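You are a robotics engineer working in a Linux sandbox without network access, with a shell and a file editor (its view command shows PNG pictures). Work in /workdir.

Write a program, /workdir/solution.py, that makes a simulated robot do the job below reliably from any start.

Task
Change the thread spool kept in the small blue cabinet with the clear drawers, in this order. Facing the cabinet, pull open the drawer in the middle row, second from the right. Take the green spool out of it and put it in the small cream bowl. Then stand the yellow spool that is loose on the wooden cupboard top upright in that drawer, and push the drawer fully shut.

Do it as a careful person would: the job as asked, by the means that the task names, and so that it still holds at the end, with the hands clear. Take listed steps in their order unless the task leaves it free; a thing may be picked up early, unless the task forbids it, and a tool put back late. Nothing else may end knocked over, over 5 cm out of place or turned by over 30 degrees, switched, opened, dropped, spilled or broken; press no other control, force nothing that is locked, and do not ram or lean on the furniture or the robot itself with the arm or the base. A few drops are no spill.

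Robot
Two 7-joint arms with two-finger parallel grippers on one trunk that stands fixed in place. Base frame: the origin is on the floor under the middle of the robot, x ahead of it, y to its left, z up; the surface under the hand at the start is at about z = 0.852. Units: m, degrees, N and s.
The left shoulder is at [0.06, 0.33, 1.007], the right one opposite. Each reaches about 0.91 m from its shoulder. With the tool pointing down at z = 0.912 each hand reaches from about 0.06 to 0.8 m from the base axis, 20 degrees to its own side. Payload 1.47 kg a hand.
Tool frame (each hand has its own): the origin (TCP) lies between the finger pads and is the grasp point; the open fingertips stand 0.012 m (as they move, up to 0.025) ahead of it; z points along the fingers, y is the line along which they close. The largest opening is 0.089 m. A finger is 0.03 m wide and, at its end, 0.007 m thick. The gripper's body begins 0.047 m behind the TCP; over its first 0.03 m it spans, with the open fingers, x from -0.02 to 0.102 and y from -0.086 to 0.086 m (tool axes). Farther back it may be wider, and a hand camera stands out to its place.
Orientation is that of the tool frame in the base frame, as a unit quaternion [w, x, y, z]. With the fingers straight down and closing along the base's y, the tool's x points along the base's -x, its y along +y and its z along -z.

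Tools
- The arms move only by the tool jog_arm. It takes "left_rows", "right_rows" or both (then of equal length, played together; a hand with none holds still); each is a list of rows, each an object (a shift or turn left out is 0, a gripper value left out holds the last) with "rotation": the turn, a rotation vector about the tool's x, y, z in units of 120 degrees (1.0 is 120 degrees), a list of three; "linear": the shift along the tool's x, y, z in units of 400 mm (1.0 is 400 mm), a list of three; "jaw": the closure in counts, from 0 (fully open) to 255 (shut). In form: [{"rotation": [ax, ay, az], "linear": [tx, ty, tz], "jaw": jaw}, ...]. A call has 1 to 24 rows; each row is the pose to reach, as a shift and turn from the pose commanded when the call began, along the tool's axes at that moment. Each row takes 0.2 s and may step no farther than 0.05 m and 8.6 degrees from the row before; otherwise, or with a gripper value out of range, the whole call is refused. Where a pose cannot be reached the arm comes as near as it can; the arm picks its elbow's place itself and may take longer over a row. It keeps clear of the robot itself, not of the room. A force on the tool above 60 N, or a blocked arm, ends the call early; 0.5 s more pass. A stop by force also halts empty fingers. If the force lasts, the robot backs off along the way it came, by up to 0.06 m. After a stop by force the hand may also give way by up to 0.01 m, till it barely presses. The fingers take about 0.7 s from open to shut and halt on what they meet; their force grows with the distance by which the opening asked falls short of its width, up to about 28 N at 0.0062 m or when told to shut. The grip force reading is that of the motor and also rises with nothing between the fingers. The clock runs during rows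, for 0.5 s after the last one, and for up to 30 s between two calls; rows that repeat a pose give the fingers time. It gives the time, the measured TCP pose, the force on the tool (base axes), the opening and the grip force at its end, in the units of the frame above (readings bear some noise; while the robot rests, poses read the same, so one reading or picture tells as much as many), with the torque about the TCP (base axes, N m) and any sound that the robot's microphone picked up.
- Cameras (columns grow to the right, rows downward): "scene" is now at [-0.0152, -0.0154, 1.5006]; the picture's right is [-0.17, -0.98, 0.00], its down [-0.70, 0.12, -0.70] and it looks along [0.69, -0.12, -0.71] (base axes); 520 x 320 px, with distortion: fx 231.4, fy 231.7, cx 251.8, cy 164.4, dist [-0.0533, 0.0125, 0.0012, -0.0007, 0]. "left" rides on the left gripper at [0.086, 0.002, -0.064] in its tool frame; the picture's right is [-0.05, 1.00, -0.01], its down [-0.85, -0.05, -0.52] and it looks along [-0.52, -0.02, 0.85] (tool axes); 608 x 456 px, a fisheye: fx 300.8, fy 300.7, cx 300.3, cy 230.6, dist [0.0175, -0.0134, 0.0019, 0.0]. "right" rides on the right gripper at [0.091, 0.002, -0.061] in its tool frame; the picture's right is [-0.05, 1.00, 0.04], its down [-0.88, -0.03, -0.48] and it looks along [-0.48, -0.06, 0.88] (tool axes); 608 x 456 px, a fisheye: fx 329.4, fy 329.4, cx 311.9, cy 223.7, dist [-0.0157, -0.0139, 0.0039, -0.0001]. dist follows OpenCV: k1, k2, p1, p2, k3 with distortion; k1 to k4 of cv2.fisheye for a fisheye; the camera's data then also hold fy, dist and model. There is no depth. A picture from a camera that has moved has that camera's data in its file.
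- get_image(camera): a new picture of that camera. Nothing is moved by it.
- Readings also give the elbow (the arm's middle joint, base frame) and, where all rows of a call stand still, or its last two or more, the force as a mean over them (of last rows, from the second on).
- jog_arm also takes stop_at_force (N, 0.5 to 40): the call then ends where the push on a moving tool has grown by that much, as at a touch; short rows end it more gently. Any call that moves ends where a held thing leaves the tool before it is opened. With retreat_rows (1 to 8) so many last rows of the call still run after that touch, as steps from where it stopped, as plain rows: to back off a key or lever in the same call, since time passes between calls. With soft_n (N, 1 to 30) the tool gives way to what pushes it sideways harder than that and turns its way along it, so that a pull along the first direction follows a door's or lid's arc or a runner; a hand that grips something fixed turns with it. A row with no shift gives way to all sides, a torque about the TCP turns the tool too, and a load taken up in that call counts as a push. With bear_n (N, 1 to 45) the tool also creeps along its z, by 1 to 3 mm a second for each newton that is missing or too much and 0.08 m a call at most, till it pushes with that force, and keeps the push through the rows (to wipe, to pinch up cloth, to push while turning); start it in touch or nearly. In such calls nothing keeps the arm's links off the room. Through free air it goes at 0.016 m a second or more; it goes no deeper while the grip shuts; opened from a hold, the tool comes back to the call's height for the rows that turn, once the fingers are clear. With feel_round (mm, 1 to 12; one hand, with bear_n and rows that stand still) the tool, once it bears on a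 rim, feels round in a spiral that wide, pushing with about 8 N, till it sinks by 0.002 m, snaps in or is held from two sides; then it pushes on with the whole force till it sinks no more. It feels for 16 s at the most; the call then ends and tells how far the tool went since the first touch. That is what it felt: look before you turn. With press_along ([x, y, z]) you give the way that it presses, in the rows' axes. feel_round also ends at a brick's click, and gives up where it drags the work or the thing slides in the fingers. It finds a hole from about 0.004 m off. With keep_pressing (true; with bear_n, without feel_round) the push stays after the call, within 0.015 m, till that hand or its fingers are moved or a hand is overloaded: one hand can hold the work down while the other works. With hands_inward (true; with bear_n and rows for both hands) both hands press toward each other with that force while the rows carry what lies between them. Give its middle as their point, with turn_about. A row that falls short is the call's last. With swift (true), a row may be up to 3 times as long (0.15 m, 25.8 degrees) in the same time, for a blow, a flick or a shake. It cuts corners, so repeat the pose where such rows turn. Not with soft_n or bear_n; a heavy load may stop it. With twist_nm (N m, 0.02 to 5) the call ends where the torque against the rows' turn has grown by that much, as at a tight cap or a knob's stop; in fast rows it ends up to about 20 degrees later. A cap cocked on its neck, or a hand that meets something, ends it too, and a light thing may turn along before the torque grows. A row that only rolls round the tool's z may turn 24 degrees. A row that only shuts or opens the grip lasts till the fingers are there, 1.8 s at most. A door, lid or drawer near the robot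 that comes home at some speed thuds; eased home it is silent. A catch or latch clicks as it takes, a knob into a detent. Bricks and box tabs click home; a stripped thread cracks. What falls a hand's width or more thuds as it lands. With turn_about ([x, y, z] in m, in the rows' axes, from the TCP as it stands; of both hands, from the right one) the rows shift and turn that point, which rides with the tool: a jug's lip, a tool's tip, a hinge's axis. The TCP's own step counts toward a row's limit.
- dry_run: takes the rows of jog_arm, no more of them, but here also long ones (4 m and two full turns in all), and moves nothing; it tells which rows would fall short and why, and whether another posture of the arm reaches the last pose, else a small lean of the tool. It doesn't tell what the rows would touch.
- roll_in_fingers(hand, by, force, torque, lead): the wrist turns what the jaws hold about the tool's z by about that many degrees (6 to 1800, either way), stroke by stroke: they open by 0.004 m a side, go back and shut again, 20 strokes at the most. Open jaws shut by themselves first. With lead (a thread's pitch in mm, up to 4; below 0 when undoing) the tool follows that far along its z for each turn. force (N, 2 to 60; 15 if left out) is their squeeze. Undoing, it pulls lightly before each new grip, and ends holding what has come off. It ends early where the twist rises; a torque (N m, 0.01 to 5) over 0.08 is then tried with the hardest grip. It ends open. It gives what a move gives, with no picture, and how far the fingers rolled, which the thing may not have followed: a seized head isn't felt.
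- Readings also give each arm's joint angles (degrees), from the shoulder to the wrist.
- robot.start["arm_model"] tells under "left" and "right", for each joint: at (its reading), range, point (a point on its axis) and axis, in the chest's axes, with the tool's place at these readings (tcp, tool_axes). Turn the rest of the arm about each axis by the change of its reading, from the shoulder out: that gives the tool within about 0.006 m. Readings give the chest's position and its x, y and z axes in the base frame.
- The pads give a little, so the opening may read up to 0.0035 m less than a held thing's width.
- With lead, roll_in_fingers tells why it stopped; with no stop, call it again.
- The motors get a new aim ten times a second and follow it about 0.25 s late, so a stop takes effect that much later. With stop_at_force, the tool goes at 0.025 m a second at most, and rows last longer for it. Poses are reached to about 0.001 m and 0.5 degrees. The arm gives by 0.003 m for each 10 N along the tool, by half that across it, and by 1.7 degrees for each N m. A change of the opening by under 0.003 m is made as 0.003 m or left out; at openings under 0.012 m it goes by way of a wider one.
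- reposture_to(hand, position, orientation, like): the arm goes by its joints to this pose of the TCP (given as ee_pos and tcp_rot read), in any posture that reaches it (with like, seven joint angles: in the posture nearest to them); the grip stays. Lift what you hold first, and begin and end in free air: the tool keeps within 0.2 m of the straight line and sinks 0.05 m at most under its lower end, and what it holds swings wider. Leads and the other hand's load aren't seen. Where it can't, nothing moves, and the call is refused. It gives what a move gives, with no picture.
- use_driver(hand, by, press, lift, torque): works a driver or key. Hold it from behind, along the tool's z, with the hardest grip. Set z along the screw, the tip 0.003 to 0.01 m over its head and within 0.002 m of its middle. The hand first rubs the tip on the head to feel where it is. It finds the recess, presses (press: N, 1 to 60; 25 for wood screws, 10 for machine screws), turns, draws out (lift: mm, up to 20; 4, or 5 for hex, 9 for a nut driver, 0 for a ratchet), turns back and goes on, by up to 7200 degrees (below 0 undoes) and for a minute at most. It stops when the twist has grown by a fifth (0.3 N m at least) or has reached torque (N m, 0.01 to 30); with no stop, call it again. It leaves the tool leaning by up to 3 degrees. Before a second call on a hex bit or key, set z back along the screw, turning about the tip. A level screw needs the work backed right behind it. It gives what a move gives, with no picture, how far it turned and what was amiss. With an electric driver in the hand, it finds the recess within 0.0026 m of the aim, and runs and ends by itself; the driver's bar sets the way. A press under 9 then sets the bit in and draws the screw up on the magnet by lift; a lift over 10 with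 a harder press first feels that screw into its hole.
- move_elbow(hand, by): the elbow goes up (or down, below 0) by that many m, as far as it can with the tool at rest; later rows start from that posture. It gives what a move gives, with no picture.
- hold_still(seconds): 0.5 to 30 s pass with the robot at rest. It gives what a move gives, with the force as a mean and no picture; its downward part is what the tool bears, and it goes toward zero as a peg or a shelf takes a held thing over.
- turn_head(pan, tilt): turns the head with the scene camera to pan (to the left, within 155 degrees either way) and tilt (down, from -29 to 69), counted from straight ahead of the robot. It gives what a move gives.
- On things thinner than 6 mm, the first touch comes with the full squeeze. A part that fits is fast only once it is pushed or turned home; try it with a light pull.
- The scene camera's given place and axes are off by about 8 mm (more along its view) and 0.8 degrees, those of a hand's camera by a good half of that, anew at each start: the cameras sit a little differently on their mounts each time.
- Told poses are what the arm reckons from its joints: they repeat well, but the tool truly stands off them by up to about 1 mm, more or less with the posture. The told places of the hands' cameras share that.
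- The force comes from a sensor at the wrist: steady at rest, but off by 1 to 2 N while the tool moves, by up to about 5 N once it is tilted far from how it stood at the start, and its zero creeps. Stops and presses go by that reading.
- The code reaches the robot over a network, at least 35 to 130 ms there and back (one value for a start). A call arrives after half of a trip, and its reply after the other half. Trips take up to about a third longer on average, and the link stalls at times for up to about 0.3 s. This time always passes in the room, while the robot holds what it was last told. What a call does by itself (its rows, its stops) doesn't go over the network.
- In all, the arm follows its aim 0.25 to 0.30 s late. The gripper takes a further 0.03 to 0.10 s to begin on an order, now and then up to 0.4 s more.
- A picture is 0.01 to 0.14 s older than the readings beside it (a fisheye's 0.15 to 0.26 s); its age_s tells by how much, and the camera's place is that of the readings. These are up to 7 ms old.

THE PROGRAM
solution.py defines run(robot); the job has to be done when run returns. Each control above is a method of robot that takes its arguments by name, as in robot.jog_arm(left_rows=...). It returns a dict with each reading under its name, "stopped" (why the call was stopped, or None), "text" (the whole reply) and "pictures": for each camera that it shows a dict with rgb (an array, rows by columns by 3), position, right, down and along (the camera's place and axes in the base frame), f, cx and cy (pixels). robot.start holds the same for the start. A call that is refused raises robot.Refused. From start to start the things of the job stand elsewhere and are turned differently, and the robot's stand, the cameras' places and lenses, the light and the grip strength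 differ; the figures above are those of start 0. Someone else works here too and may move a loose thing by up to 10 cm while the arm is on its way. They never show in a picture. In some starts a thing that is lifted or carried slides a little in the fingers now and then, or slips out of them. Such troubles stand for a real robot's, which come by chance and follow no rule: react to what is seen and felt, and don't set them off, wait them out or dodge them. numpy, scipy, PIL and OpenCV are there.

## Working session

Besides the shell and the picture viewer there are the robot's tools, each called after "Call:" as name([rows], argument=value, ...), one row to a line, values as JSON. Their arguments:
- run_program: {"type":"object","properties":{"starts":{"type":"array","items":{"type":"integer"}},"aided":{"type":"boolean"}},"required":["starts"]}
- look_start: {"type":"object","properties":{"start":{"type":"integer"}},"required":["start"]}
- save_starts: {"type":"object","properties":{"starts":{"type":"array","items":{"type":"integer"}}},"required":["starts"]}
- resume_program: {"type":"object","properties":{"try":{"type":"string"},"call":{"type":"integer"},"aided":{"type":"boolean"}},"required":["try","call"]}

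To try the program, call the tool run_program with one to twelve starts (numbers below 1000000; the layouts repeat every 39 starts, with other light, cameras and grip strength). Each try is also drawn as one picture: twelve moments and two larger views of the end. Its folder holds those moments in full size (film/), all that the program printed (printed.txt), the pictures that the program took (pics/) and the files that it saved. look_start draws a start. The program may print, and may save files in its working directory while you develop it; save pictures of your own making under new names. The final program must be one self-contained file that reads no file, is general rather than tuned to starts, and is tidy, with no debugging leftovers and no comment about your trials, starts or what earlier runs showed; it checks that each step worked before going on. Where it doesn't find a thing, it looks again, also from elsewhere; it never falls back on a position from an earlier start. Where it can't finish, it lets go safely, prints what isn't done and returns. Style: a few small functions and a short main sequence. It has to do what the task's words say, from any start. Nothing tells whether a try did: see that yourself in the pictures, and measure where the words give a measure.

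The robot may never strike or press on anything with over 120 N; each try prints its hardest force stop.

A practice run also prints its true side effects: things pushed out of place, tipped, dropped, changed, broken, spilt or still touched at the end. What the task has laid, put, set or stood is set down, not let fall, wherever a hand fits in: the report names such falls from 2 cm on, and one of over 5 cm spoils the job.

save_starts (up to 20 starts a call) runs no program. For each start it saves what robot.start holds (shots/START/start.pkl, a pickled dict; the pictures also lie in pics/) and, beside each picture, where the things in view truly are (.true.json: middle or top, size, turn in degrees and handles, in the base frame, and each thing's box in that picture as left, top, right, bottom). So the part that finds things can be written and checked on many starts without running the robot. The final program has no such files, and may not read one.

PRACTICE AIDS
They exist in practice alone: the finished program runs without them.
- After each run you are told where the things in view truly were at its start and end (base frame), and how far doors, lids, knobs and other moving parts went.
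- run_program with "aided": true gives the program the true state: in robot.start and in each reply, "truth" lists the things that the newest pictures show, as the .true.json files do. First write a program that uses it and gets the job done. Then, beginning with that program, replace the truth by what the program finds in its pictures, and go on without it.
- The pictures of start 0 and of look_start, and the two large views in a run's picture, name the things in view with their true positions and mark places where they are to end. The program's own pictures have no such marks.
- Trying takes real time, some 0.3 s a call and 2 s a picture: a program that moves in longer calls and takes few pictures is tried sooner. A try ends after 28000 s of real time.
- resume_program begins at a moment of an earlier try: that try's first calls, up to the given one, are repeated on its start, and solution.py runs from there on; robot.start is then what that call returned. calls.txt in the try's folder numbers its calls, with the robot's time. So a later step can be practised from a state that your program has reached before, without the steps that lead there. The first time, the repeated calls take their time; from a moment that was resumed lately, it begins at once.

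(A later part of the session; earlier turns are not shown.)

```bash
cd /workdir && ls && wc -l dev/p*.py && cat dev/p1.py
```

```text
brief.sh
ctx.sh
dev
gs.sh
lg.sh
m.png
m2.png
mk.sh
o0.txt
o1.txt
pics
runs
shots
solution.py
start0
summ.py
t.py
  316 dev/p1.py
  124 dev/p2.py
  207 dev/p3.py
  239 dev/p4.py
  183 dev/p5.py
   32 dev/plan.py
 1101 total
"""Change the thread spool in the small blue cabinet.

Everything is planned in the work frame. Its origin is on the cupboard top under the middle of
the wanted drawer's shut front; x points out of the cabinet, y to the right as one faces it.
"""
import itertools
from contextlib import contextmanager
from dataclasses import dataclass, field, replace

import cv2
import numpy as np
from numpy.linalg import inv, norm
from scipy.ndimage import map_coordinates
from scipy.spatial.distance import cdist
from scipy.spatial.transform import Rotation

# The cabinet's proportions, in m at scale 1. Its place and scale are measured.
COLUMN, ROW = 0.1079, 0.0714
LEFT_END, RIGHT_END, BACK, ROOF = -0.277, 0.169, -0.175, 0.221
TRAVEL, INNER_LENGTH, INNER_HALF, WALL = 0.132, 0.153, 0.0463, 0.004
FLOOR, RIM = 0.0837, 0.139
TAB_HEIGHT, TAB_HALF, TAB_DEPTH = 0.1153, 0.0315, 0.018

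CABINET = (BACK, LEFT_END, 0), (0, RIGHT_END, ROOF)
TOP = (BACK, -0.3, -0.001), (0.275, 0.645, 0)  # the cupboard's top
BACK_WALL, LEFT_WALL = -0.208, -0.468
SPOOL_SIZE, BOWL_SIZE = (0.015, 0.046), (0.063, 0.048)  # usual radius and height; both are measured
THREAD_SHARE, THREAD_INSET = 0.86, 0.007  # the thread's share of the radius; its gap to either end
BOWL_FLOOR = 0.22  # the bowl's inner floor as a share of its height

FULL_OPENING = 0.0889
REST = np.array([0.0, -45, 0, 110, 0, 95, -160])  # joint angles: drawn in, high, looking ahead
LEAST_GAP, AMPLE_GAP = 0.002, 0.012
SAFE_HEIGHT = 0.2  # of the tool between places: a held spool clears the open drawer
LOOKOUTS = (0.06, 0, 0.1), (0.15, 0.25, 0), (0.15, -0.18, 0), (-0.08, 0.3, 0), (0.12, 0.5, 0)
AJAR = 0.025  # the drawer is pushed in this far while it is in the way
UP = np.array([0.0, 0.0, 1.0])


class Setback(Exception):
    """An attempt at a step did not work."""


@dataclass
class Cylinder:
    pose: np.ndarray  # of its middle, with z along its axis
    radius: float
    height: float

    @property
    def place(self):
        return self.pose[:3, 3]

    @property
    def axis(self):
        return self.pose[:3, 2]

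    @property
    def upright(self):
        return abs(self.axis[2]) > 0.9

    def span(self, tool):
        """Its width between the fingers of a tool in this pose."""
        return self.height if abs(self.axis @ tool[:3, 1]) > 0.7 else 2 * self.radius

    @property
    def core(self):
        """The middles of balls that fill it, in its own axes."""
        return grid([0], [0], np.linspace(-1, 1, 3) * (self.height / 2 - 0.65 * self.radius))


@dataclass
class World:
    frame: np.ndarray = field(default_factory=lambda: np.eye(4))  # work frame in the base frame
    scale: float = 1.0
    drawn: float = 0.0  # how far the drawer stands out
    things: dict = field(default_factory=dict)  # cylinders named "bowl", "green" and "yellow"
    others: list = field(default_factory=list)  # cylinders round all else to keep clear of


@dataclass
class Way:
    arm: "Arm"
    poses: np.ndarray  # of the tool, joined by straight lines: high up, close by, at the work
    joints: np.ndarray  # at the first pose
    gap: float  # to the nearest thing on the way
    mark: float  # the higher the better; -inf if blocked or out of reach


# ---------------------------------------------------------------- geometry

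def unit(v):
    return v / (norm(v, axis=-1, keepdims=True) + 1e-12)


def stack(*columns):
    return np.stack(np.broadcast_arrays(*columns), -1).astype(float)


def grid(*axes):
    return stack(*np.meshgrid(*axes, indexing="ij")).reshape(-1, len(axes))


def pose(place=(0, 0, 0), angles=(0, 0, 0)):
    """4 x 4 transforms from places and from turns about z, y and x in degrees."""
    place, angles = np.broadcast_arrays(place, angles)
    result = np.tile(np.eye(4), place.shape[:-1] + (1, 1))
    result[..., :3, :3] = Rotation.from_euler("ZYX", np.radians(angles)).as_matrix()
    result[..., :3, 3] = place
    return result


def moved(transform, points):
    return points @ transform[..., :3, :3].swapaxes(-1, -2) + transform[..., None, :3, 3]


def straddle(edges, width, count):
    """Pairs of points on either side of edges that are given as (from, to, across)."""
    return np.concatenate([np.linspace(a, b, count)[:, None] + np.outer([-width, width], across)
                           for a, b, across in edges]).reshape(-1, 3)


def climb(score, seeds, spread, keep=1, rounds=10):
    """Maximises a score of many guesses at once from the best seeds; gives (guess, score)."""
    rng, seeds, found = np.random.default_rng(0), np.atleast_2d(seeds), []
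    marks = np.concatenate([score(part) for part in np.array_split(seeds, 1 + len(seeds) // 2000)])
    for guess in seeds[np.argsort(-marks)[:keep]]:
        shape = np.eye(len(guess))
        for _ in range(rounds):
            steps = rng.multivariate_normal(np.zeros(len(guess)), shape, 128)
            best = steps[np.argsort(-score(guess + steps * spread))[:16]]
            guess = guess + best.mean(0) * spread
            shape = 0.3 * shape + 0.7 * best.T @ best / len(best)
        found.append((guess, score(guess[None])[0]))
    return max(found, key=lambda each: each[1])


def fingertip(opening):
    """How far the fingertips stand ahead of the TCP; the fingers swing on links."""
    return np.sqrt(0.055 ** 2 - (opening / 2 - 0.009) ** 2) - 0.030


# ---------------------------------------------------------------- seeing

class View:
    """A picture that can be read at points of the work frame."""

    def __init__(self, picture, world, arm=None):
        self.picture, self.world, self.arm = picture, world, arm
        self.told = np.eye(4)
        self.told[:3] = stack(*(picture[key] for key in ("right", "down", "along", "position")))
        self.rgb = cv2.GaussianBlur(np.float32(picture["rgb"]), (0, 0), 0.7)
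        self.tints = cv2.split(-np.diff(np.log(self.rgb + 10)))  # red over green, green over blue
        self.hidden = np.zeros(self.rgb.shape[:2], np.uint8)
        if arm:
            self.tool, self.opening = world.frame @ arm.tool, arm.opening
            self.hide_fingers()

    @property
    def eye(self):
        """The camera's pose in the work frame, corrected for how it sits on its mount."""
        fix = self.tool @ self.arm.mount @ inv(self.tool) if self.arm else np.eye(4)
        return inv(self.world.frame) @ fix @ self.told

    def pixels(self, points):
        lens, k = self.picture, self.picture["dist"]
        x, y, z = np.moveaxis(moved(inv(self.eye), points), -1, 0)
        off = np.hypot(x, y) + 1e-9
        if lens["model"] == "fisheye":
            radius, terms = np.arctan2(off, z), [*k[::-1], 1]
        else:
            radius, terms = off / np.maximum(z, 1e-3), [k[4], k[1], k[0], 1]
        gain = radius * np.polyval(terms, np.minimum(radius ** 2, 3)) / off
        return lens["f"] * x * gain + lens["cx"], lens["fy"] * y * gain + lens["cy"]

    def hide_fingers(self):
        """Marks the pixels that the camera's own fingers cover."""
        y, z = self.opening / 2 - 0.002, fingertip(self.opening)
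        finger = np.vstack([grid([-0.017, 0.017], [y, y + 0.013], [z + 0.002]),
                            grid([-0.017, 0.017], [y, y + 0.02], [z - 0.04]),
                            grid([-0.017, 0.017], [y - 0.01, y + 0.05], [z - 0.08])])
        for side in (1, -1):
            corners = moved(inv(self.world.frame) @ self.tool, finger * [1, side, 1])
            hull = cv2.convexHull(np.int32(stack(*self.pixels(corners))))
            cv2.fillConvexPoly(self.hidden, hull, 1)

    def reader(self, image, blur=0.0):
        """A function from points to the image's values there, NaN where they are not seen."""
        image = np.float32(image)
        image = np.where(self.hidden, np.nan, cv2.GaussianBlur(image, (0, 0), blur) if blur else image)
        return lambda points: map_coordinates(image, self.pixels(points)[::-1], order=1, cval=np.nan)

    def colour(self, name, blur=0.0):
        """A reader for how strongly a colour shows."""
        warm, light = self.tints[0] - self.arm.cast[0], self.tints[1] - self.arm.cast[1]
        strength = {"yellow": np.clip(np.minimum(light - 0.45, 2 - 5 * abs(warm - 0.2)) / 0.45, 0, 1),
                    "green": np.tanh(np.maximum(np.minimum(-warm, light), 0) / 0.15),
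                    "wood": np.minimum(warm + light - 0.28, 0.55 - warm),
                    "pale": np.clip((0.33 - abs(warm + light)) / 0.1, -1, 1),
                    "cream": np.log(self.rgb[..., 2] + 10) - abs(warm + light - 0.1)}[name]
        return self.reader(strength, blur)

    def crossings(self, points, low, high):
        """Where sight lines through points enter and leave a box at scale 1; NaN if they miss it."""
        eye = self.eye[:3, 3]
        shares = (np.array([[low], [high]]) * self.world.scale - eye) / (points - eye)
        enter, leave = shares.min(0).max(1), shares.max(0).min(1)
        return eye + np.where(enter < leave, [enter, leave], np.nan)[..., None] * (points - eye)

    def meets(self, points, box):
        return np.isfinite(self.crossings(points, *box)[0, :, 0])


def contrast(values, soft=1.0):
    """The mean step down from the first to the second of each pair of values."""
    return np.nan_to_num(np.arcsinh((values[..., ::2] - values[..., 1::2]) / soft)).mean(-1)


def finger_outline(opening, width):
    y, z = opening / 2, fingertip(opening)
    one = straddle([((0.015, y + 0.007, z - 0.002), (0.015, y + 0.007, z - 0.012), (0, -1, 0)),
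                    ((0.0145, y + 0.003, z), (0.0145, y + 0.006, z), (-0.7, 0, -0.7)),
                    ((-0.011, y, z - 0.001), (0.011, y, z - 0.001), (0, 1, -0.5)),
                    ((-0.014, y, z - 0.004), (-0.014, y, z - 0.03), (0, 1, 0))], width, 8)
    return np.vstack([one, one * [1, -1, 1]])


def calibrate(arm, views):
    """Finds how a hand's camera is shifted on its mount from where it sees the black fingers."""
    for view in views:
        view.hidden[:] = 0
    for width, spread in ((0.005, 0.007), (0.002, 0.003), (0.0006, 0.001)):
        parts = [(view.reader(view.rgb.max(2), 800 * width), inv(view.world.frame) @ view.tool,
                  finger_outline(view.opening, width)) for view in views]

        def score(shifts):
            return sum(contrast(read(moved(tool, outline - shifts[:, None])), 10)
                       for read, tool, outline in parts)

        arm.mount = pose(climb(score, np.zeros(3), spread)[0]) @ arm.mount
    for view in views:
        view.hide_fingers()


def drawer_outlines(width):
    """Pairs (blue frame, clear front) round the drawers, less the two an open drawer blurs."""
    y, low, high = 0.0492, 0.0785, 0.1385
    one = straddle([((0, -0.04, low), (0, 0.04, low), UP),
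                    ((0, -0.04, high), (0, 0.04, high), -UP),
                    ((0, -y, 0.09), (0, -y, 0.13), (0, 1, 0)),
                    ((0, y, 0.09), (0, y, 0.13), (0, -1, 0))], width, 4)
    return np.vstack([one + (-WALL, column * COLUMN, row * ROW)
                      for column in (-2, -1, 0, 1) for row in (-1, 0, 1) if column or row == 1])


def cabinet_sketch():
    """A few pairs (blue, not blue) that tell the cabinet from afar."""
    pairs = []
    for y in np.arange(-2, 2) * COLUMN:
        pairs += [(-0.03, y, ROOF), (0, y, 0.175), (BACK + 0.03, y, ROOF), (BACK, y, ROOF + 0.04),
                  (0, y, 0.005), (0.04, y, 0)]
        for z in 0.039 + np.arange(3) * ROW:
            pairs += [(0, y - COLUMN / 2, z - ROW / 2), (0, y, z), (0, y + COLUMN / 2, z), (0, y, z)]
    for y, out in ((LEFT_END, -0.04), (RIGHT_END, 0.04)):
        for x, z in ((-0.13, ROOF), (-0.05, ROOF), (0, 0.146), (0, 0.075)):
            pairs += [(x, y - out / (2 if x else 8), z), (x if x else 0.02, y + out, z + 0.02)]
    return np.array(pairs)


def placed(guesses, points):
    """The cabinet's points for guesses of (x, y, z, turn, scale)."""
    frames = pose(guesses[:, :3], stack(guesses[:, 3], 0, 0))
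    return moved(frames, points * guesses[:, 4, None, None])


def spot_cabinet(world, views):
    """Sets the work frame roughly, by a search of all the space before the robot."""
    world.frame = np.eye(4)
    masks = [sum(view.tints) < np.median(sum(view.tints)) - 0.38 for view in views]
    space = grid(np.arange(0.2, 1.3, 0.025), np.arange(-1, 1, 0.025), np.arange(0.8, 1.15, 0.025))
    votes = sum(np.nan_to_num(view.reader(mask, 10)(space)) ** 0.5 for view, mask in zip(views, masks))
    rng, weight = np.random.default_rng(0), np.float64(votes) ** 8 + 1e-12
    middles = space[rng.choice(len(space), 40000, p=weight / weight.sum())]
    facing = np.degrees(np.arctan2(middles[:, 1], middles[:, 0])) + 180
    guess = stack(*middles.T, facing + rng.uniform(-35, 35, 40000), rng.uniform(0.82, 1.1, 40000))
    guess[:, :3] = placed(guess, np.array([[0.05, 0.054, -0.18]]))[:, 0]
    for blur, spread, keep in ((4, 0.015, 12), (1.5, 0.006, 1)):
        readers = [view.reader(mask, blur * (2 if view.arm else 1)) for view, mask in zip(views, masks)]

        def score(guesses, sketch=cabinet_sketch()):
            points = placed(guesses, sketch)
            return sum(contrast(read(points), 0.2) for read in readers)

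        guess, fit = climb(score, guess, spread * np.array([1, 1, 1, 300, 2]), keep)
    world.frame, world.scale = pose(guess[:3], (guess[3], 0, 0)), guess[4]
    return fit


def fit_cabinet(world, views):
    """Refines the work frame, the scale and one hand camera's tilt; tells how well they fit."""
    tools = [inv(world.frame) @ view.tool for view in views]
    guess = np.array([0, 0, 0, 0, world.scale, 0, 0, 0])
    for width, blur, tilt in ((0.004, 2.0, 0.0), (0.002, 0.8, 0.2), (0.0012, 0.0, 0.1)):
        readers, outlines = [view.reader(-view.rgb[..., 0], blur) for view in views], drawer_outlines(width)

        def score(guesses):
            points, untilt = placed(guesses, outlines), inv(pose(angles=guesses[:, 5:]))
            return np.mean([contrast(read(moved(tool @ untilt @ inv(tool), points)), 15)
                            for read, tool in zip(readers, tools)], 0) - 0.01 * (guesses[:, 5:] ** 2).sum(1)

        guess, fit = climb(score, guess, [width] * 3 + [150 * width, 2 * width] + [tilt] * 3, rounds=16)
    world.frame, world.scale = world.frame @ pose(guess[:3], (guess[3], 0, 0)), guess[4]
    arm, fronts = views[0].arm, drawer_outlines(0.012)[1::2] * world.scale
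    arm.mount = pose(angles=guess[5:]) @ arm.mount
    arm.cast = np.nanmedian([[view.reader(tint)(fronts) for tint in view.tints] for view in views], (0, 2))
    return fit
```

```bash
cd /workdir && cat dev/p2.py dev/p3.py
```

```text
def see_drawer(world, views):
    """How far the drawer stands out, from how much of the blue frame and of the wood it pales."""
    bars = np.outer([-1, 1], COLUMN / 2 + np.array([-0.002, 0, 0.002])).ravel()
    points = world.scale * np.vstack([grid([-WALL], bars, np.arange(0.004, RIM, 0.002)),
                                      grid([-WALL], np.arange(-0.15, 0.15, 0.003), [0.005, 0.072, 0.075]),
                                      grid(np.arange(0.01, 0.15, 0.004), np.arange(-0.15, 0.15, 0.03), [0])])
    guesses, marks = np.arange(0, TRAVEL * world.scale, 0.001), 0
    for view in views:
        passes = view.crossings(points, (-1, -INNER_HALF - WALL, FLOOR - WALL), (1, INNER_HALF + WALL, RIM))
        marks += (guesses[:, None] > passes[..., 0].min(0)) @ np.nan_to_num(view.colour("pale")(points))
    return guesses[marks.argmax()]


def free_top(world, margin, step=0.01):
    """Points on the cupboard top at least this far from the cabinet and from the edges."""
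    (back, left, _), (front, right, _) = np.array(TOP) * world.scale + [[margin], [-margin]]
    points = grid(np.arange(back, front, step), np.arange(left, right, step), [0])
    return points[(points[:, 0] > margin) | (points[:, 1] > RIGHT_END * world.scale + margin)]


def over_bowl(world, points, share=0.8):
    bowl = world.things["bowl"]
    return norm((points - bowl.place)[..., :2], axis=-1) < share * bowl.radius


def see_bowl(world, views):
    """The bowl, from its pale rim; None if it isn't seen."""
    turns = np.linspace(0, 2 * np.pi, 40, endpoint=False)
    circle = np.repeat(stack(np.cos(turns), np.sin(turns), 0), 2, 0)
    guess = stack(*free_top(world, 0.04).T[:2], *np.array(BOWL_SIZE) * world.scale)
    for width, blur, keep in ((0.01, 2, 3), (0.004, 1, 1), (0.002, 0, 1)):
        readers = [view.colour("cream", blur) for view in views]

        def marks(guesses):
            x, y, radius, height = guesses.T
            points = stack(x, y, height)[:, None] + circle * (radius[:, None] + np.tile([-width, width], 40))[..., None]
            odd = 8 * ((guesses[:, 2:] / BOWL_SIZE / world.scale - 1) ** 2).sum(1)
            return np.array([contrast(read(points), 0.13) for read in readers]) - odd

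        guess, _ = climb(lambda guesses: marks(guesses).mean(0), guess, width / 2, keep)
    world.q = marks(guess[None]).max()
    x, y, radius, height = guess
    return Cylinder(pose((x, y, height / 2)), radius, height) if marks(guess[None]).max() > 1.1 else None


def thread_outline(poses, radius, height, eye, width):
    """Pairs (thread, not thread) round what an eye sees of the thread on each of these spools."""
    middle, axis = poses[:, :3, 3], poses[:, :3, 2]
    sight, width = unit(eye - middle), np.maximum(width, 0.006 * norm(eye - middle, axis=1))
    steep = (axis * sight).sum(1)
    axis = axis * np.where(steep < 0, -1, 1)[:, None]
    side = unit(np.cross(axis, sight))
    turns, half = np.radians(np.linspace(-50, 50, 5)), height / 2 - THREAD_INSET
    reach = width / np.sqrt(1.05 - steep ** 2)
    points = [stack(0, sign * (THREAD_SHARE * radius + out * width), level * half)
              for sign in (-1, 1) for level in np.linspace(-0.8, 0.2, 5) for out in (-1, 1)]
    points += [stack(wide * radius * np.cos(turn), wide * radius * np.sin(turn), end * (half + out * reach))
               for end, wide in ((1, 1), (-1, THREAD_SHARE)) for turn in turns for out in (-1, 1)]
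    return middle[:, None] + np.stack(points, 1) @ np.stack([np.cross(side, axis), side, axis], 1)


def fit_spool(views, colour, seeds):
    """The best spool from seeds of (x, y, lowest z, turn, tilt, radius, height), and its mark."""
    def spools(guesses):
        x, y, low, turn, tilt, radius, height = guesses.T
        z = low + radius * abs(np.sin(np.radians(tilt))) + height / 2 * abs(np.cos(np.radians(tilt)))
        return pose(stack(x, y, z), stack(turn, tilt, 0)), radius, height

    guess, usual, freedom = seeds, seeds[0, 5:], np.array([0.7, 0.7, 0, 3000, 0, 0.2, 0.6])
    for width, blur, keep in ((0.006, 1.5, 2), (0.003, 0.5, 1), (0.0013, 0, 1)):
        readers = [(view.colour(colour, blur), view.eye[:3, 3]) for view in views]

        def marks(guesses):
            odd = ((guesses[:, 5:] / usual - 1) ** 2).sum(1)
            return np.array([contrast(read(thread_outline(*spools(guesses), eye, width)))
                             for read, eye in readers]) - 1.5 * odd

        guess, _ = climb(lambda guesses: marks(guesses).mean(0), guess, width * freedom, keep)
    return Cylinder(*(part[0] for part in spools(guess[None]))), marks(guess[None]).max()


def see_spool(world, views, colour):
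    """The spool, standing or lying on the top, in the bowl or in the drawer; None if it isn't seen."""
    top, fits, size = free_top(world, 0, 0.008), [], np.array(SPOOL_SIZE) * world.scale
    top[over_bowl(world, top), 2] = BOWL_FLOOR * world.things["bowl"].height
    drawer = grid(np.arange(-0.005, world.drawn, 0.005), np.arange(-0.035, 0.036, 0.005), [FLOOR * world.scale])
    for spots in (top, drawer):
        votes = sum(np.nan_to_num(view.colour(colour, 3)(spots + 0.017 * UP)) for view in views)
        spots = spots[np.argsort(-votes)[:150]]
        fits += [fit_spool(views, colour, stack(*spots.T, *angles, *size))
                 for angles in ((0, 0), (0, 90), (60, 90), (120, 90))]
    spool, mark = max(fits, key=lambda fit: fit[1] + 0.05 * fit[0].upright)
    world.q = np.array([f[1] for f in fits])
    return spool if mark > 0.3 else None


def see_others(world, views):
    """Whatever else stands on the top, as cylinders at the places that hide the wood in all views."""
    readers = [view.colour("wood") for view in views]

    def filled(points):
        return ~np.any([read(points) > 0 for read in readers], 0)

    points, levels = free_top(world, 0.01, 0.005) + 0.045 * UP, np.arange(0.06, 0.24, 0.005)
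    points, screen, found = points[~over_bowl(world, points, 1.2) & filled(points)], CABINET, []
    watched = np.array([np.isfinite(read(points)) & view.meets(points, TOP) for view, read in zip(views, readers)])
    while True:
        watched &= [~view.meets(points, screen) for view in views]
        left = points[watched.any(0)]
        near = cdist(left, left) < 0.04
        if near.sum(1).max(initial=0) < 50:
            return found
        x, y, _ = left[near[near.sum(1).argmax()]].mean(0)
        height = levels[np.cumsum(filled(stack(x, y, levels)) - 0.4).argmax()]
        found.append(Cylinder(pose((x, y, height / 2)), 0.033 * world.scale + 0.04 * height, height))
        screen = np.array([(x - 0.04, y - 0.04, 0), (x + 0.04, y + 0.04, height + 0.005)]) / world.scale


def see(world, views, name):
    if views:
        return see_bowl(world, views) if name == "bowl" else see_spool(world, views, name)
    return None


# ---------------------------------------------------------------- planning

def solids(world):
    """The room as boxes (low corner, high corner) and rings (x, y, inner, outer, height)."""
    front, side = world.drawn / world.scale, INNER_HALF + WALL
    rear = front - INNER_LENGTH - WALL
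    boxes = [((-9, -9, -9), (9, 9, 0)),
             ((-9, -9, 0), (BACK_WALL, 9, 9)),
             ((-9, -9, 0), (9, LEFT_WALL, 9)),
             ((BACK, LEFT_END, 0), (0, -side, ROOF)),
             ((BACK, side, 0), (0, RIGHT_END, ROOF)),
             ((BACK, -side, 0), (0, side, FLOOR)),
             ((BACK, -side, RIM), (0, side, ROOF)),
             ((rear, -side, FLOOR - WALL), (front, side, FLOOR)),
             ((rear, -side, FLOOR), (front, -INNER_HALF, RIM)),
             ((rear, INNER_HALF, FLOOR), (front, side, RIM)),
             ((front - WALL, -side, FLOOR), (front, side, RIM))]
    for x, left, right, row in ((front, -TAB_HALF, TAB_HALF, 0),
                                (0, LEFT_END, TAB_HALF - COLUMN, 0), (0, COLUMN - TAB_HALF, RIGHT_END, 0),
                                (0, LEFT_END, RIGHT_END, -1), (0, LEFT_END, RIGHT_END, 1)):
        z = TAB_HEIGHT + row * ROW
        boxes.append(((x, left, z - 0.002), (x + TAB_DEPTH, min(right, COLUMN + TAB_HALF), z + 0.002)))
    rings = [(*other.place[:2], 0, other.radius, other.height) for other in world.others]
    for name, thing in world.things.items():
        if name == "bowl":
            rings += [(*thing.place[:2], inner * thing.radius, thing.radius + 0.003, level * thing.height)
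                      for inner, level in ((0, BOWL_FLOOR), (0.5, 0.4), (0.68, 0.65), (0.84, 1.1))]
        else:
            rings.append((*thing.place[:2], 0, 0.025, thing.place[2] + 0.025))
    return np.array(boxes) * world.scale, rings


def clearance(world, transforms, balls):
    """The least gap between the room and balls (x, y, z, radius) carried by each transform."""
    x, y, z = np.float32(np.moveaxis(moved(transforms, balls[..., :3]), -1, 0)).copy()
    boxes, rings = solids(world)
    least = np.full(x.shape, np.float32(9))

    def beyond(values, low, high):
        return (values - np.clip(values, float(low), float(high))) ** 2

    for low, high in boxes:
        least = np.minimum(least, sum(map(beyond, (x, y, z), low, high)))
    for cx, cy, inner, outer, height in rings:
        least = np.minimum(least, beyond(np.hypot(x - float(cx), y - float(cy)), inner, outer) + beyond(z, 0, height))
    return (np.sqrt(least) - balls[..., 3]).min(-1)


def balls_of(*groups):
    return np.vstack([stack(*np.atleast_2d(points).T, radius) for points, radius in groups])


class Arm:
    """One arm: its readings in the work frame, its shape, its kinematics and its plain moves."""

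    def __init__(self, robot, name, state, world):
        self.robot, self.name, self.state, self.world = robot, name, state, world
        self.model = {key: np.array(value) for key, value in robot.start["arm_model"][name].items()}
        self.mount = np.eye(4)  # correction of the camera's told pose, in tool axes
        self.told_eye = inv(self.tool) @ View(robot.start["pictures"][name], world).eye
        self.cast = np.zeros(2)  # the tints that its camera gives to grey
        self.load = None  # the spool in the hand, in tool axes

    @property
    def tool(self):
        result = pose(self.state[self.name + "_ee_pos"])
        result[:3, :3] = Rotation.from_quat(np.roll(self.state[self.name + "_tcp_rot"], -1)).as_matrix()
        return inv(self.world.frame) @ result

    @property
    def joints(self):
        return np.array(self.state[self.name + "_joint angles"])

    @property
    def opening(self):
        return self.state[self.name + "_opening"]

    def hand(self, opening, load=None):
        """Fingers, gripper, camera and a held spool as balls in tool axes."""
        link = np.vstack([np.linspace((0.004, 0.008, -0.045), (0.004, 0.042, -0.068), 5), (0, 0.038, -0.078)])
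        finger = balls_of((grid([-0.012, 0.012], [0.0035], np.linspace(-0.036, -0.003, 8)), 0.0035),
                          (grid([-0.006, 0, 0.006], [0.0035], [-0.003]), 0.0035),
                          (grid([-0.005, 0.005], [0.0075], np.linspace(-0.04, -0.013, 5)), 0.005),
                          (grid([-0.005, 0.005], [0.008], [-0.05, -0.06]), 0.009),
                          (link, 0.007), (link * (-1, 1, 1), 0.007)) + (0, opening / 2, fingertip(opening), 0)
        camera = (self.mount @ self.told_eye @ (0, 0, -0.0125, 1))[:3]
        body = [(grid([-0.011, 0.011], np.linspace(-0.04, 0.04, 7), [-0.056, -0.07]), 0.011),
                (grid([0], [-0.018, 0.018], [-0.1, -0.125]), 0.032),
                (grid([0], [0], [-0.15, -0.18]), 0.042),
                (grid([-0.049], [-0.01, 0.01], np.linspace(-0.111, -0.082, 4)), 0.008),
                (np.linspace(camera, (0.033, 0, -0.115), 7), 0.007), (camera, 0.021)]
        if load:
            body.append((moved(load.pose, load.core), load.radius))
        return np.vstack([finger, finger * (1, -1, 1, 1), balls_of(*body)])

    def forward(self, joints):
        """Tool poses, and a point on and the direction of each joint's axis, for rows of angles."""
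        model, points, axes = self.model, [], []
        link = np.tile(inv(self.world.frame) @ pose(self.state["chest position"]), (len(joints), 1, 1))
        for point, axis, angles in zip(model["point"], unit(model["axis"]), (joints - model["at"]).T):
            points.append(moved(link, point[None])[:, 0])
            axes.append(link[:, :3, :3] @ axis)
            link[:, :3, :3] @= Rotation.from_rotvec(np.outer(np.radians(angles), axis)).as_matrix()
            link[:, :3, 3] = points[-1] - link[:, :3, :3] @ point
        tool = pose(model["tcp"])
        tool[:3, :3] = model["tool_axes"].T
        return link @ tool, np.stack(points, 1), np.stack(axes, 1)

    def solve(self, goals, joints=None):
        """Joint angles for tool poses, with the elbow up, and whether each pose is reached."""
        low, high = (self.model["range"] + (7, -7)).T
        low[3] = 28
        if joints is None:
            wrists = (self.world.frame @ goals @ (0, 0, -0.2, 1))[:, :3] - self.model["point"][0]
            joints = np.tile([0.0, 0, 0, 100, 0, 80, 0], (len(goals), 1))
            joints[:, 0] = np.degrees(np.arctan2(wrists[:, 1], wrists[:, 0])) * self.model["axis"][0, 2]
            tools, _, axes = self.forward(joints)
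            now, wanted = tools[:, :3, 1], goals[:, :3, 1]
            joints[:, 6] = np.degrees(np.arctan2((np.cross(now, wanted) * axes[:, 6]).sum(1),
                                                 (now * wanted).sum(1)))
        joints, busy = np.clip(joints, low, high), np.arange(len(goals))
        for _ in range(30):
            tools, points, axes = self.forward(joints[busy])
            turn = Rotation.from_matrix(goals[busy, :3, :3] @ tools[:, :3, :3].swapaxes(1, 2))
            error = np.hstack([goals[busy, :3, 3] - tools[:, :3, 3], 0.2 * turn.as_rotvec()])
            slopes = np.concatenate([np.cross(axes, tools[:, None, :3, 3] - points), 0.2 * axes], 2)
            ease = np.where((joints[busy] > low) & (joints[busy] < high), (1, 1, 0.1, 1, 1, 1, 1), 0.002)
            eased = slopes * ease[..., None]
            step = eased @ np.linalg.solve(slopes.swapaxes(1, 2) @ eased + 1e-5 * np.eye(6), error[..., None])
            step = np.degrees(step[..., 0])
            joints[busy] = np.clip(joints[busy] + step / np.maximum(1, abs(step).max(1)[:, None] / 15), low, high)
            busy = busy[norm(error, axis=1) > 3e-4]
            if not len(busy):
                break
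        return joints, ~np.isin(np.arange(len(goals)), busy)

    def limbs(self, joints):
        """The arm from the elbow to the gripper as balls, for rows of angles."""
        tools, points, axes = self.forward(joints)
        elbow, wrist, along = points[:, 3], points[:, 4], tools[:, :3, 2]
        forearm = axes[:, 4] * ((elbow - wrist) * axes[:, 4]).sum(1)[:, None]
        outward = -axes[:, 5] * self.model["axis"][0, 2]
        parts = [(elbow + side * axes[:, 3], 0.065) for side in (-0.06, 0.06)]
        parts += [(wrist + share * forearm, 0.06) for share in (0, 0.6, 0.8, 1)]
        parts += [(wrist + share * forearm + out * outward, 0.05) for share, out in ((0, 0.085), (0.2, 0.07), (0.4, 0.04))]
        parts += [(points[:, 6] + ahead * along, 0.05) for ahead in (-0.115, -0.06, 0)]
        return np.stack([stack(*middle.T, radius) for middle, radius in parts], 1)

    def move(self, control, **arguments):
        """Calls a control; tells whether it ran to its end, and notices a lost spool."""
        try:
            self.state.update(getattr(self.robot, control)(**arguments))
        except self.robot.Refused as refusal:
            raise Setback(refusal) from refusal
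        if self.load and self.state["stopped"]:
            self.state.update(self.robot.hold_still(seconds=0.5), stopped=self.state["stopped"])
        if self.load and self.opening < self.load.radius:
            self.load = None
        return not self.state["stopped"]

    def grip(self, opening):
        self.move("jog_arm", **{self.name + "_rows": [{"jaw": round(255 * (1 - opening / FULL_OPENING))}]})

    def glide(self, goal, step=0.02, **limits):
        """Moves the tool in a straight line; tells whether it got there without a stop."""
        change, load = inv(self.tool) @ goal, self.load
        shift, turn = change[:3, 3], np.degrees(Rotation.from_matrix(change[:3, :3]).as_rotvec())
        count = min(24, 1 + int(max(norm(shift) / step, norm(turn) / 6)))
        rows = [{"linear": (share * shift / 0.4).tolist(), "rotation": (share * turn / 120).tolist()}
                for share in np.arange(1, count + 1) / count]
        through = self.move("jog_arm", **{self.name + "_rows": rows}, **limits)
        return through if limits or self.load is load else self.glide(goal, step)

    def touch(self, goal, force, slack=0.012):
        """Moves toward a pose, slowly near it; tells whether it met something just there."""
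        ahead = slack * unit(goal[:3, 3] - self.tool[:3, 3])
        return (self.glide(pose(-ahead) @ goal, stop_at_force=force + 3)
                and not self.glide(pose(ahead) @ goal, 0.0015, stop_at_force=force))

    def swing(self, joints):
        """Moves by the joints, in stages short enough for the robot to accept."""
        count = 1 + int((abs(joints - self.joints) / (45, 60, 60, 70, 60, 60, 120)).max())
        stages = np.linspace(self.joints, joints, count + 1)[1:]
        for stage, tool in zip(stages, self.world.frame @ self.forward(stages)[0]):
            turn = np.roll(Rotation.from_matrix(tool[:3, :3]).as_quat(), 1)
            if not self.move("reposture_to", hand=self.name, position=tool[:3, 3].tolist(),
                             orientation=turn.tolist(), like=stage.tolist()):
                raise Setback(self.state["stopped"])

    def travel(self, joints):
        """Goes to a posture by the lowest of a few arched ways that keeps clear of the room."""
        ways, gaps = [], []
        for first, last in sorted(itertools.product((0, 5, 12, 25), repeat=2), key=sum):
            lifted = [end - lift * np.eye(7)[1] for end, lift in ((self.joints, first), (joints, last)) if lift]
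            ways.append([*lifted, joints])
            passed = np.vstack([np.linspace(a, b, 40) for a, b in zip([self.joints, *lifted], ways[-1])])
            gaps.append(min(clearance(self.world, self.forward(passed)[0], self.hand(self.opening, self.load)).min(),
                            clearance(self.world, np.eye(4), self.limbs(passed)).min(), 0.02))
        for stage in ways[np.argmax(np.array(gaps) > max(gaps) - 0.004)]:
            self.swing(stage)

    def look(self):
        self.move("hold_still", seconds=0.5)
        self.state.update(self.robot.get_image(camera=self.name))
        return View(self.state["pictures"][self.name], self.world, self)
```

```bash
cd /workdir && cat dev/p4.py
```

```text
def stages(paths):
    """The poses all along each of these paths, from the end back to the start."""
    keys = paths.swapaxes(0, 1)[::-1]
    return [keys[0], *(stage for a, b in zip(keys, keys[1:]) for stage in np.linspace(a, b, 6)[1:])]


def rate(world, arm, paths, opening, merits=0.0, room=AMPLE_GAP):
    """Ways for paths of tool poses, marked by their gaps to the room and by the arm's posture."""
    gaps, hand = np.full(len(paths), np.minimum(room, AMPLE_GAP)), arm.hand(opening)
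    for stage in stages(paths):
        free = gaps > LEAST_GAP
        gaps[free] = np.minimum(gaps[free], clearance(world, stage[free], hand))
    resting = np.vstack([arm.partner.limbs(REST[None])[0],
                         [*arm.partner.forward(REST[None])[0][0, :3] @ (0.02, 0, -0.06, 1), 0.1]])
    joints = np.zeros((paths.shape[1], len(paths), 7))
    for index, stage in enumerate(paths.swapaxes(0, 1)):
        free = gaps > LEAST_GAP
        if free.any():
            joints[index, free], reached = arm.solve(stage[free], joints[index - 1, free] if index else None)
            limbs = arm.limbs(joints[index, free])
            apart = norm(limbs[:, :, None, :3] - resting[:, :3], axis=-1) - limbs[:, :, None, 3] - resting[:, 3]
            room = np.minimum(clearance(world, np.eye(4), limbs) - 0.005, apart.min((1, 2)) - 0.04)
            gaps[free] = np.where(reached, np.minimum(gaps[free], room), 0)
    strain = (np.maximum(0, 50 - joints[..., 3]) + np.maximum(0, 25 - joints[..., 5])
              + np.maximum(0, abs(joints[..., 6]) - 160) + abs(joints[..., 2])).mean(0) / 100
    effort = abs(joints[0] - arm.joints) @ (1, 1, 1, 1, 1, 1, 3) / 2000
    marks = np.where(gaps > LEAST_GAP, np.log(np.maximum(gaps, LEAST_GAP)) - strain - effort + merits, -np.inf)
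    return [Way(arm, *each) for each in zip(paths, joints[0], gaps, marks)]


def best(ways):
    return max((way for way in ways if way.mark > -np.inf), key=lambda way: way.mark, default=None)


def approach(ends, lifts):
    """Paths that come down from a safe height and go the last stretch to their ends against lifts."""
    near = pose(0.06 * lifts) @ ends
    high = pose(stack(0.03, 0, np.maximum(0.04, SAFE_HEIGHT - near[:, 2, 3]))) @ near
    return np.stack([high, near, ends], 1)


def dragging(starts, drag):
    """Paths that come in along the fingers to these poses, shift by a drag, and go out again."""
    lifts = -starts[:, :3, 2]
    return np.hstack([approach(starts, lifts), approach(pose(drag) @ starts, lifts)[:, ::-1]])


def holds_of(spool, by_ends):
    """Tool poses on a spool's upper flange or its two ends, in its axes, and how safely each holds."""
    pitch, aside, depth = grid(np.arange(-90, 91, 10), [-0.008, 0, 0.008], [0.004, 0.009, 0.016, 0.024]).T
    if not spool.upright:  # it is seen less surely along its length
        depth = np.maximum(depth, 0.009 * np.cos(np.radians(pitch)))
    contacts = (pose(angles=stack(90 + pitch, 0, 90)) if by_ends
                else pose((0, 0, spool.height / 2 - 0.002), stack(0, pitch, 180)))
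    merits = np.log(depth) - 40 * abs(aside) - (spool.upright or by_ends) * abs(pitch - 15) / 50
    return contacts @ pose(stack(aside, 0, depth - fingertip(spool.span(spool.pose @ contacts[0])))), merits


def reaches(world, arm, spool, holds, frames, merits=0.0):
    """For each hold, the best way to the spool where it rests in any of these frames."""
    hold, frame, straight_up = np.int32(grid(range(len(holds)), range(len(frames)), (0, 1)).T)
    ends = frames[frame] @ holds[hold]
    paths = approach(ends, np.where(straight_up[:, None], UP, -ends[:, :3, 2]))
    room = np.min([clearance(world, stage, balls_of((spool.core, spool.radius)))
                   for stage in stages(paths @ inv(holds)[hold, None])[2:]], 0)
    ways = rate(world, arm, paths, spool.span(spool.pose @ holds[0]) + 2 * LEAST_GAP,
                np.full(len(frames), merits)[frame] + 0.4 * straight_up, room * (ends[:, 2, 2] < -0.1))
    return [best(some) for some in np.reshape(ways, (len(holds), -1))]


def ways_to_put(world, arm, spool, holds, spot):
    """For each hold, the best way to stand the spool on a spot; outside the drawer it may lie."""
    turn, tilt = grid(np.arange(0, 360, 15), [0] if in_drawer(world, spot) else [0, -90, 90]).T
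    middles = spot + np.outer(np.where(tilt, spool.radius + 0.006, spool.height / 2), UP)
    merits = -abs(tilt) / (100 if over_bowl(world, spot) else 10)
    return reaches(world, arm, spool, holds, pose(middles, stack(turn, tilt, 0)), merits)


def way_to_take(world, arms, colour, spot):
    """The best way to a spool with a hold in which it can also be put on a spot."""
    spool, world, ways = world.things[colour], without(world, colour), []
    heading = np.degrees(np.arctan2(spool.axis[1], spool.axis[0]))
    angles = (np.arange(0, 360, 15), [0]) if spool.upright else (heading + [0, 180], [-90, 90])
    for arm, by_ends in itertools.product(arms, {False, not spool.upright}):
        holds, merits = holds_of(spool, by_ends)
        takes = reaches(world, arm, spool, holds, pose(spool.place, grid(*angles, [0])))
        some = [index for index, take in enumerate(takes) if take]
        puts = ways_to_put(world, arm, spool, holds[some], spot) if some else []
        ways += [replace(takes[index], mark=takes[index].mark + put.mark + merits[index])
                 for index, put in zip(some, puts) if put]
    return best(ways)


def way_to_draw(world, arms, colour):
    """The best way to pinch a spool that stands deep in the drawer, and draw it into the open."""
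    spool = world.things[colour]
    turn, pitch, flip, level, beyond = grid(np.arange(-40, 41, 5), np.arange(25, 56, 2.5), [0, 180],
                                            np.arange(0, 0.015, 0.002), np.arange(0.004, 0.011, 0.002)).T
    starts = (pose(spool.place, stack(turn, 0, 0)) @ pose(stack(-beyond, 0, level), stack(0, pitch, 180))
              @ pose((0.015, 0, -fingertip(2 * spool.radius)), stack(flip, 0, 0)))
    paths, opening = dragging(starts, (0.035, 0, 0.001)), 2 * (spool.radius + LEAST_GAP)
    return best(way for arm in arms for way in rate(without(world, colour), arm, paths, opening, np.log(beyond)))


def way_to_nudge(world, arms, colour):
    """The best way to set the shut fingertips on a spool's rear edge and drag it into the open."""
    spool, inside = world.things[colour], in_drawer(world, world.things[colour].place)
    drag = (((0.55 * world.drawn, 0, 0) if inside else free_spot(world)) - spool.place) * (0.8, 0.8, 0)
    drag[0] *= not (inside and spool.upright)
    drag *= min(1, 0.04 / norm(drag))
    length = np.array([0.005, 0, 0]) if spool.upright else 0.45 * spool.height * spool.axis
    turn, pitch, back, along = grid(np.arange(-90, 91, 45), np.arange(15, 56, 10),
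                                    np.linspace(-0.006, spool.radius - 0.006, 12), [-1, 0, 1]).T
    top = spool.place + UP * (spool.height / 2 if spool.upright else spool.radius)
    ends = (pose(top + np.outer(along, length) - np.outer(back, unit(drag)), stack(turn, pitch, 180))
            @ pose((-0.015, 0, -fingertip(0))))
    paths = dragging(ends, drag)
    merits = 300 * back - abs(along) - abs(turn) / 100 - abs(pitch - 35) / 50
    return best(way for arm in arms for way in rate(without(world, colour), arm, paths, 0, merits))


def opening_for(world, way, spool):
    """How wide the fingers can open round a spool without losing the room that a way has."""
    passed, span = np.vstack(stages(way.poses[None])), spool.span(way.poses[2])
    plays = [play for play in np.linspace(0.004, 0.01, 7)
             if clearance(world, passed, way.arm.hand(span + 2 * play)).min() > 0.7 * min(play, way.gap)]
    return span + 2 * max(plays, default=0.003)


def without(world, name):
    return replace(world, things={key: thing for key, thing in world.things.items() if key != name})


def in_drawer(world, place):
    return place[2] > (FLOOR - WALL) * world.scale


def free_spot(world):
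    """A spot on the top with room all round, within easy reach."""
    points = free_top(world, 0.05)
    room = clearance(replace(world, drawn=TRAVEL * world.scale), pose(points), balls_of((0.09 * UP, 0)))
    return points[np.argmax(room - 0.1 * norm(moved(world.frame, points)[:, :2] - (0.48, 0), axis=1))]


def spots_for(world, colour):
    """Where a spool belongs, and a spot where it can be taken anew with a better hold."""
    bowl = world.things["bowl"]
    homes = {"green": (*bowl.place[:2], BOWL_FLOOR * bowl.height),
             "yellow": (world.drawn - 0.4 * TRAVEL * world.scale, 0, FLOOR * world.scale)}
    return np.array(homes[colour]), free_spot(world)


# ---------------------------------------------------------------- looking round

def go(arm, joints):
    """Takes an arm to a posture, after the other one has made room."""
    if abs(arm.partner.joints - REST).max() > 15:
        arm.partner.travel(REST)
    arm.travel(joints)


def peer(world, arms, target, distance=0.2, lean=15):
    """A free view of a place from about this distance, with the tool leaning about that much."""
    turn, pitch, farther = grid(np.arange(-90, 91, 15), np.arange(-15, 46, 10), [0, 0.05, 0.1, 0.2]).T
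    merits, ways = -(abs(turn) + 2 * abs(pitch - lean)) / 100 - 5 * farther, []
    sights = np.outer(distance + farther, unit(np.array([-0.4, 0, 1])))
    aims = pose(target, stack(turn, pitch, 180))
    free = clearance(world, aims, stack(*np.linspace(-0.07 * unit(sights), -sights, 10).T, 0)) > 0.012
    for arm in arms:
        tools = aims @ pose(-arm.told_eye[:3, 3] - sights)
        room = np.minimum(clearance(world, tools, arm.hand(arm.opening, arm.load)) - 0.01, tools[:, 2, 3] - 0.13)
        ways += rate(world, arm, tools[:, None], arm.opening, merits + 2 * free, room)
    way = best(ways)
    if not way:
        return []
    go(way.arm, way.joints)
    return [way.arm.look()]


def measure_drawer(world, arms):
    views = peer(world, arms, (0.02, 0, TAB_HEIGHT * world.scale), 0.22)
    if not views:
        raise Setback("no camera gets to see the drawer")
    return see_drawer(world, views)


def note(world, views, name):
    """Looks for a thing in these views, and remembers where it is."""
    thing = see(world, views, name)
    if thing:
        world.things[name] = thing
    return thing


def locate(world, arms, name):
    """Finds a thing from close by, where it was last or else anywhere on the top."""
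    aims = [(aim, 0.33) for aim in np.array(LOOKOUTS) * world.scale]
    if name in world.things:
        aims = [(world.things[name].place, distance) for distance in (0.2, 0.33)] + aims
    for aim, distance in aims:
        thing = note(world, peer(world, arms, aim, distance), name)
        if thing and (distance > 0.2 or norm(thing.place - aim) > 0.04):
            thing = note(world, peer(world, arms, thing.place), name)
        if thing:
            return thing
    return None


def survey(robot, world, arms):
    """Calibrates the hand cameras, and finds the cabinet and what stands round it."""
    views = [View(robot.get_image(camera="scene")["pictures"]["scene"], world)]
    for arm in arms:
        views.append(arm.look())
        arm.swing(arm.joints * (0, 1, 0, 1, 0, 1, 1))  # ahead first, which keeps the elbow in
        arm.swing(REST)
        views.append(arm.look())
        calibrate(arm, views[-2:])
    for pan in (0, 40, -40):
        robot.turn_head(pan=pan, tilt=45)
        views.append(View(robot.get_image(camera="scene")["pictures"]["scene"], world))
        if spot_cabinet(world, views) > 2.5:
            break
    else:
        raise Setback("the cabinet is not to be seen")
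    world.things, world.others = {}, [Cylinder(pose((0, 0.3, 0)), 0.6, 0.22)]  # all of the top, till it is known
    for arm, sides in zip(arms[::-1], ((0.62, 0.25), (-0.05,))):
        for y in sides:
            views += peer(world, [arm], world.scale * np.array([0.05, y, 0]), 0.42, -5)
        views += peer(world, [arm], world.scale * TAB_HEIGHT * UP, 0.25)
        if fit_cabinet(world, [view for view in views if view.arm is arm]) < 0.3:
            raise Setback("the cabinet's drawers are not made out")
    views = [view for view in views if view.arm]
    if not (note(world, views, "bowl") or locate(world, arms, "bowl")):
        raise Setback("the bowl is not to be seen")
    world.others = see_others(world, views)
    note(world, views, "yellow")
    return True
```

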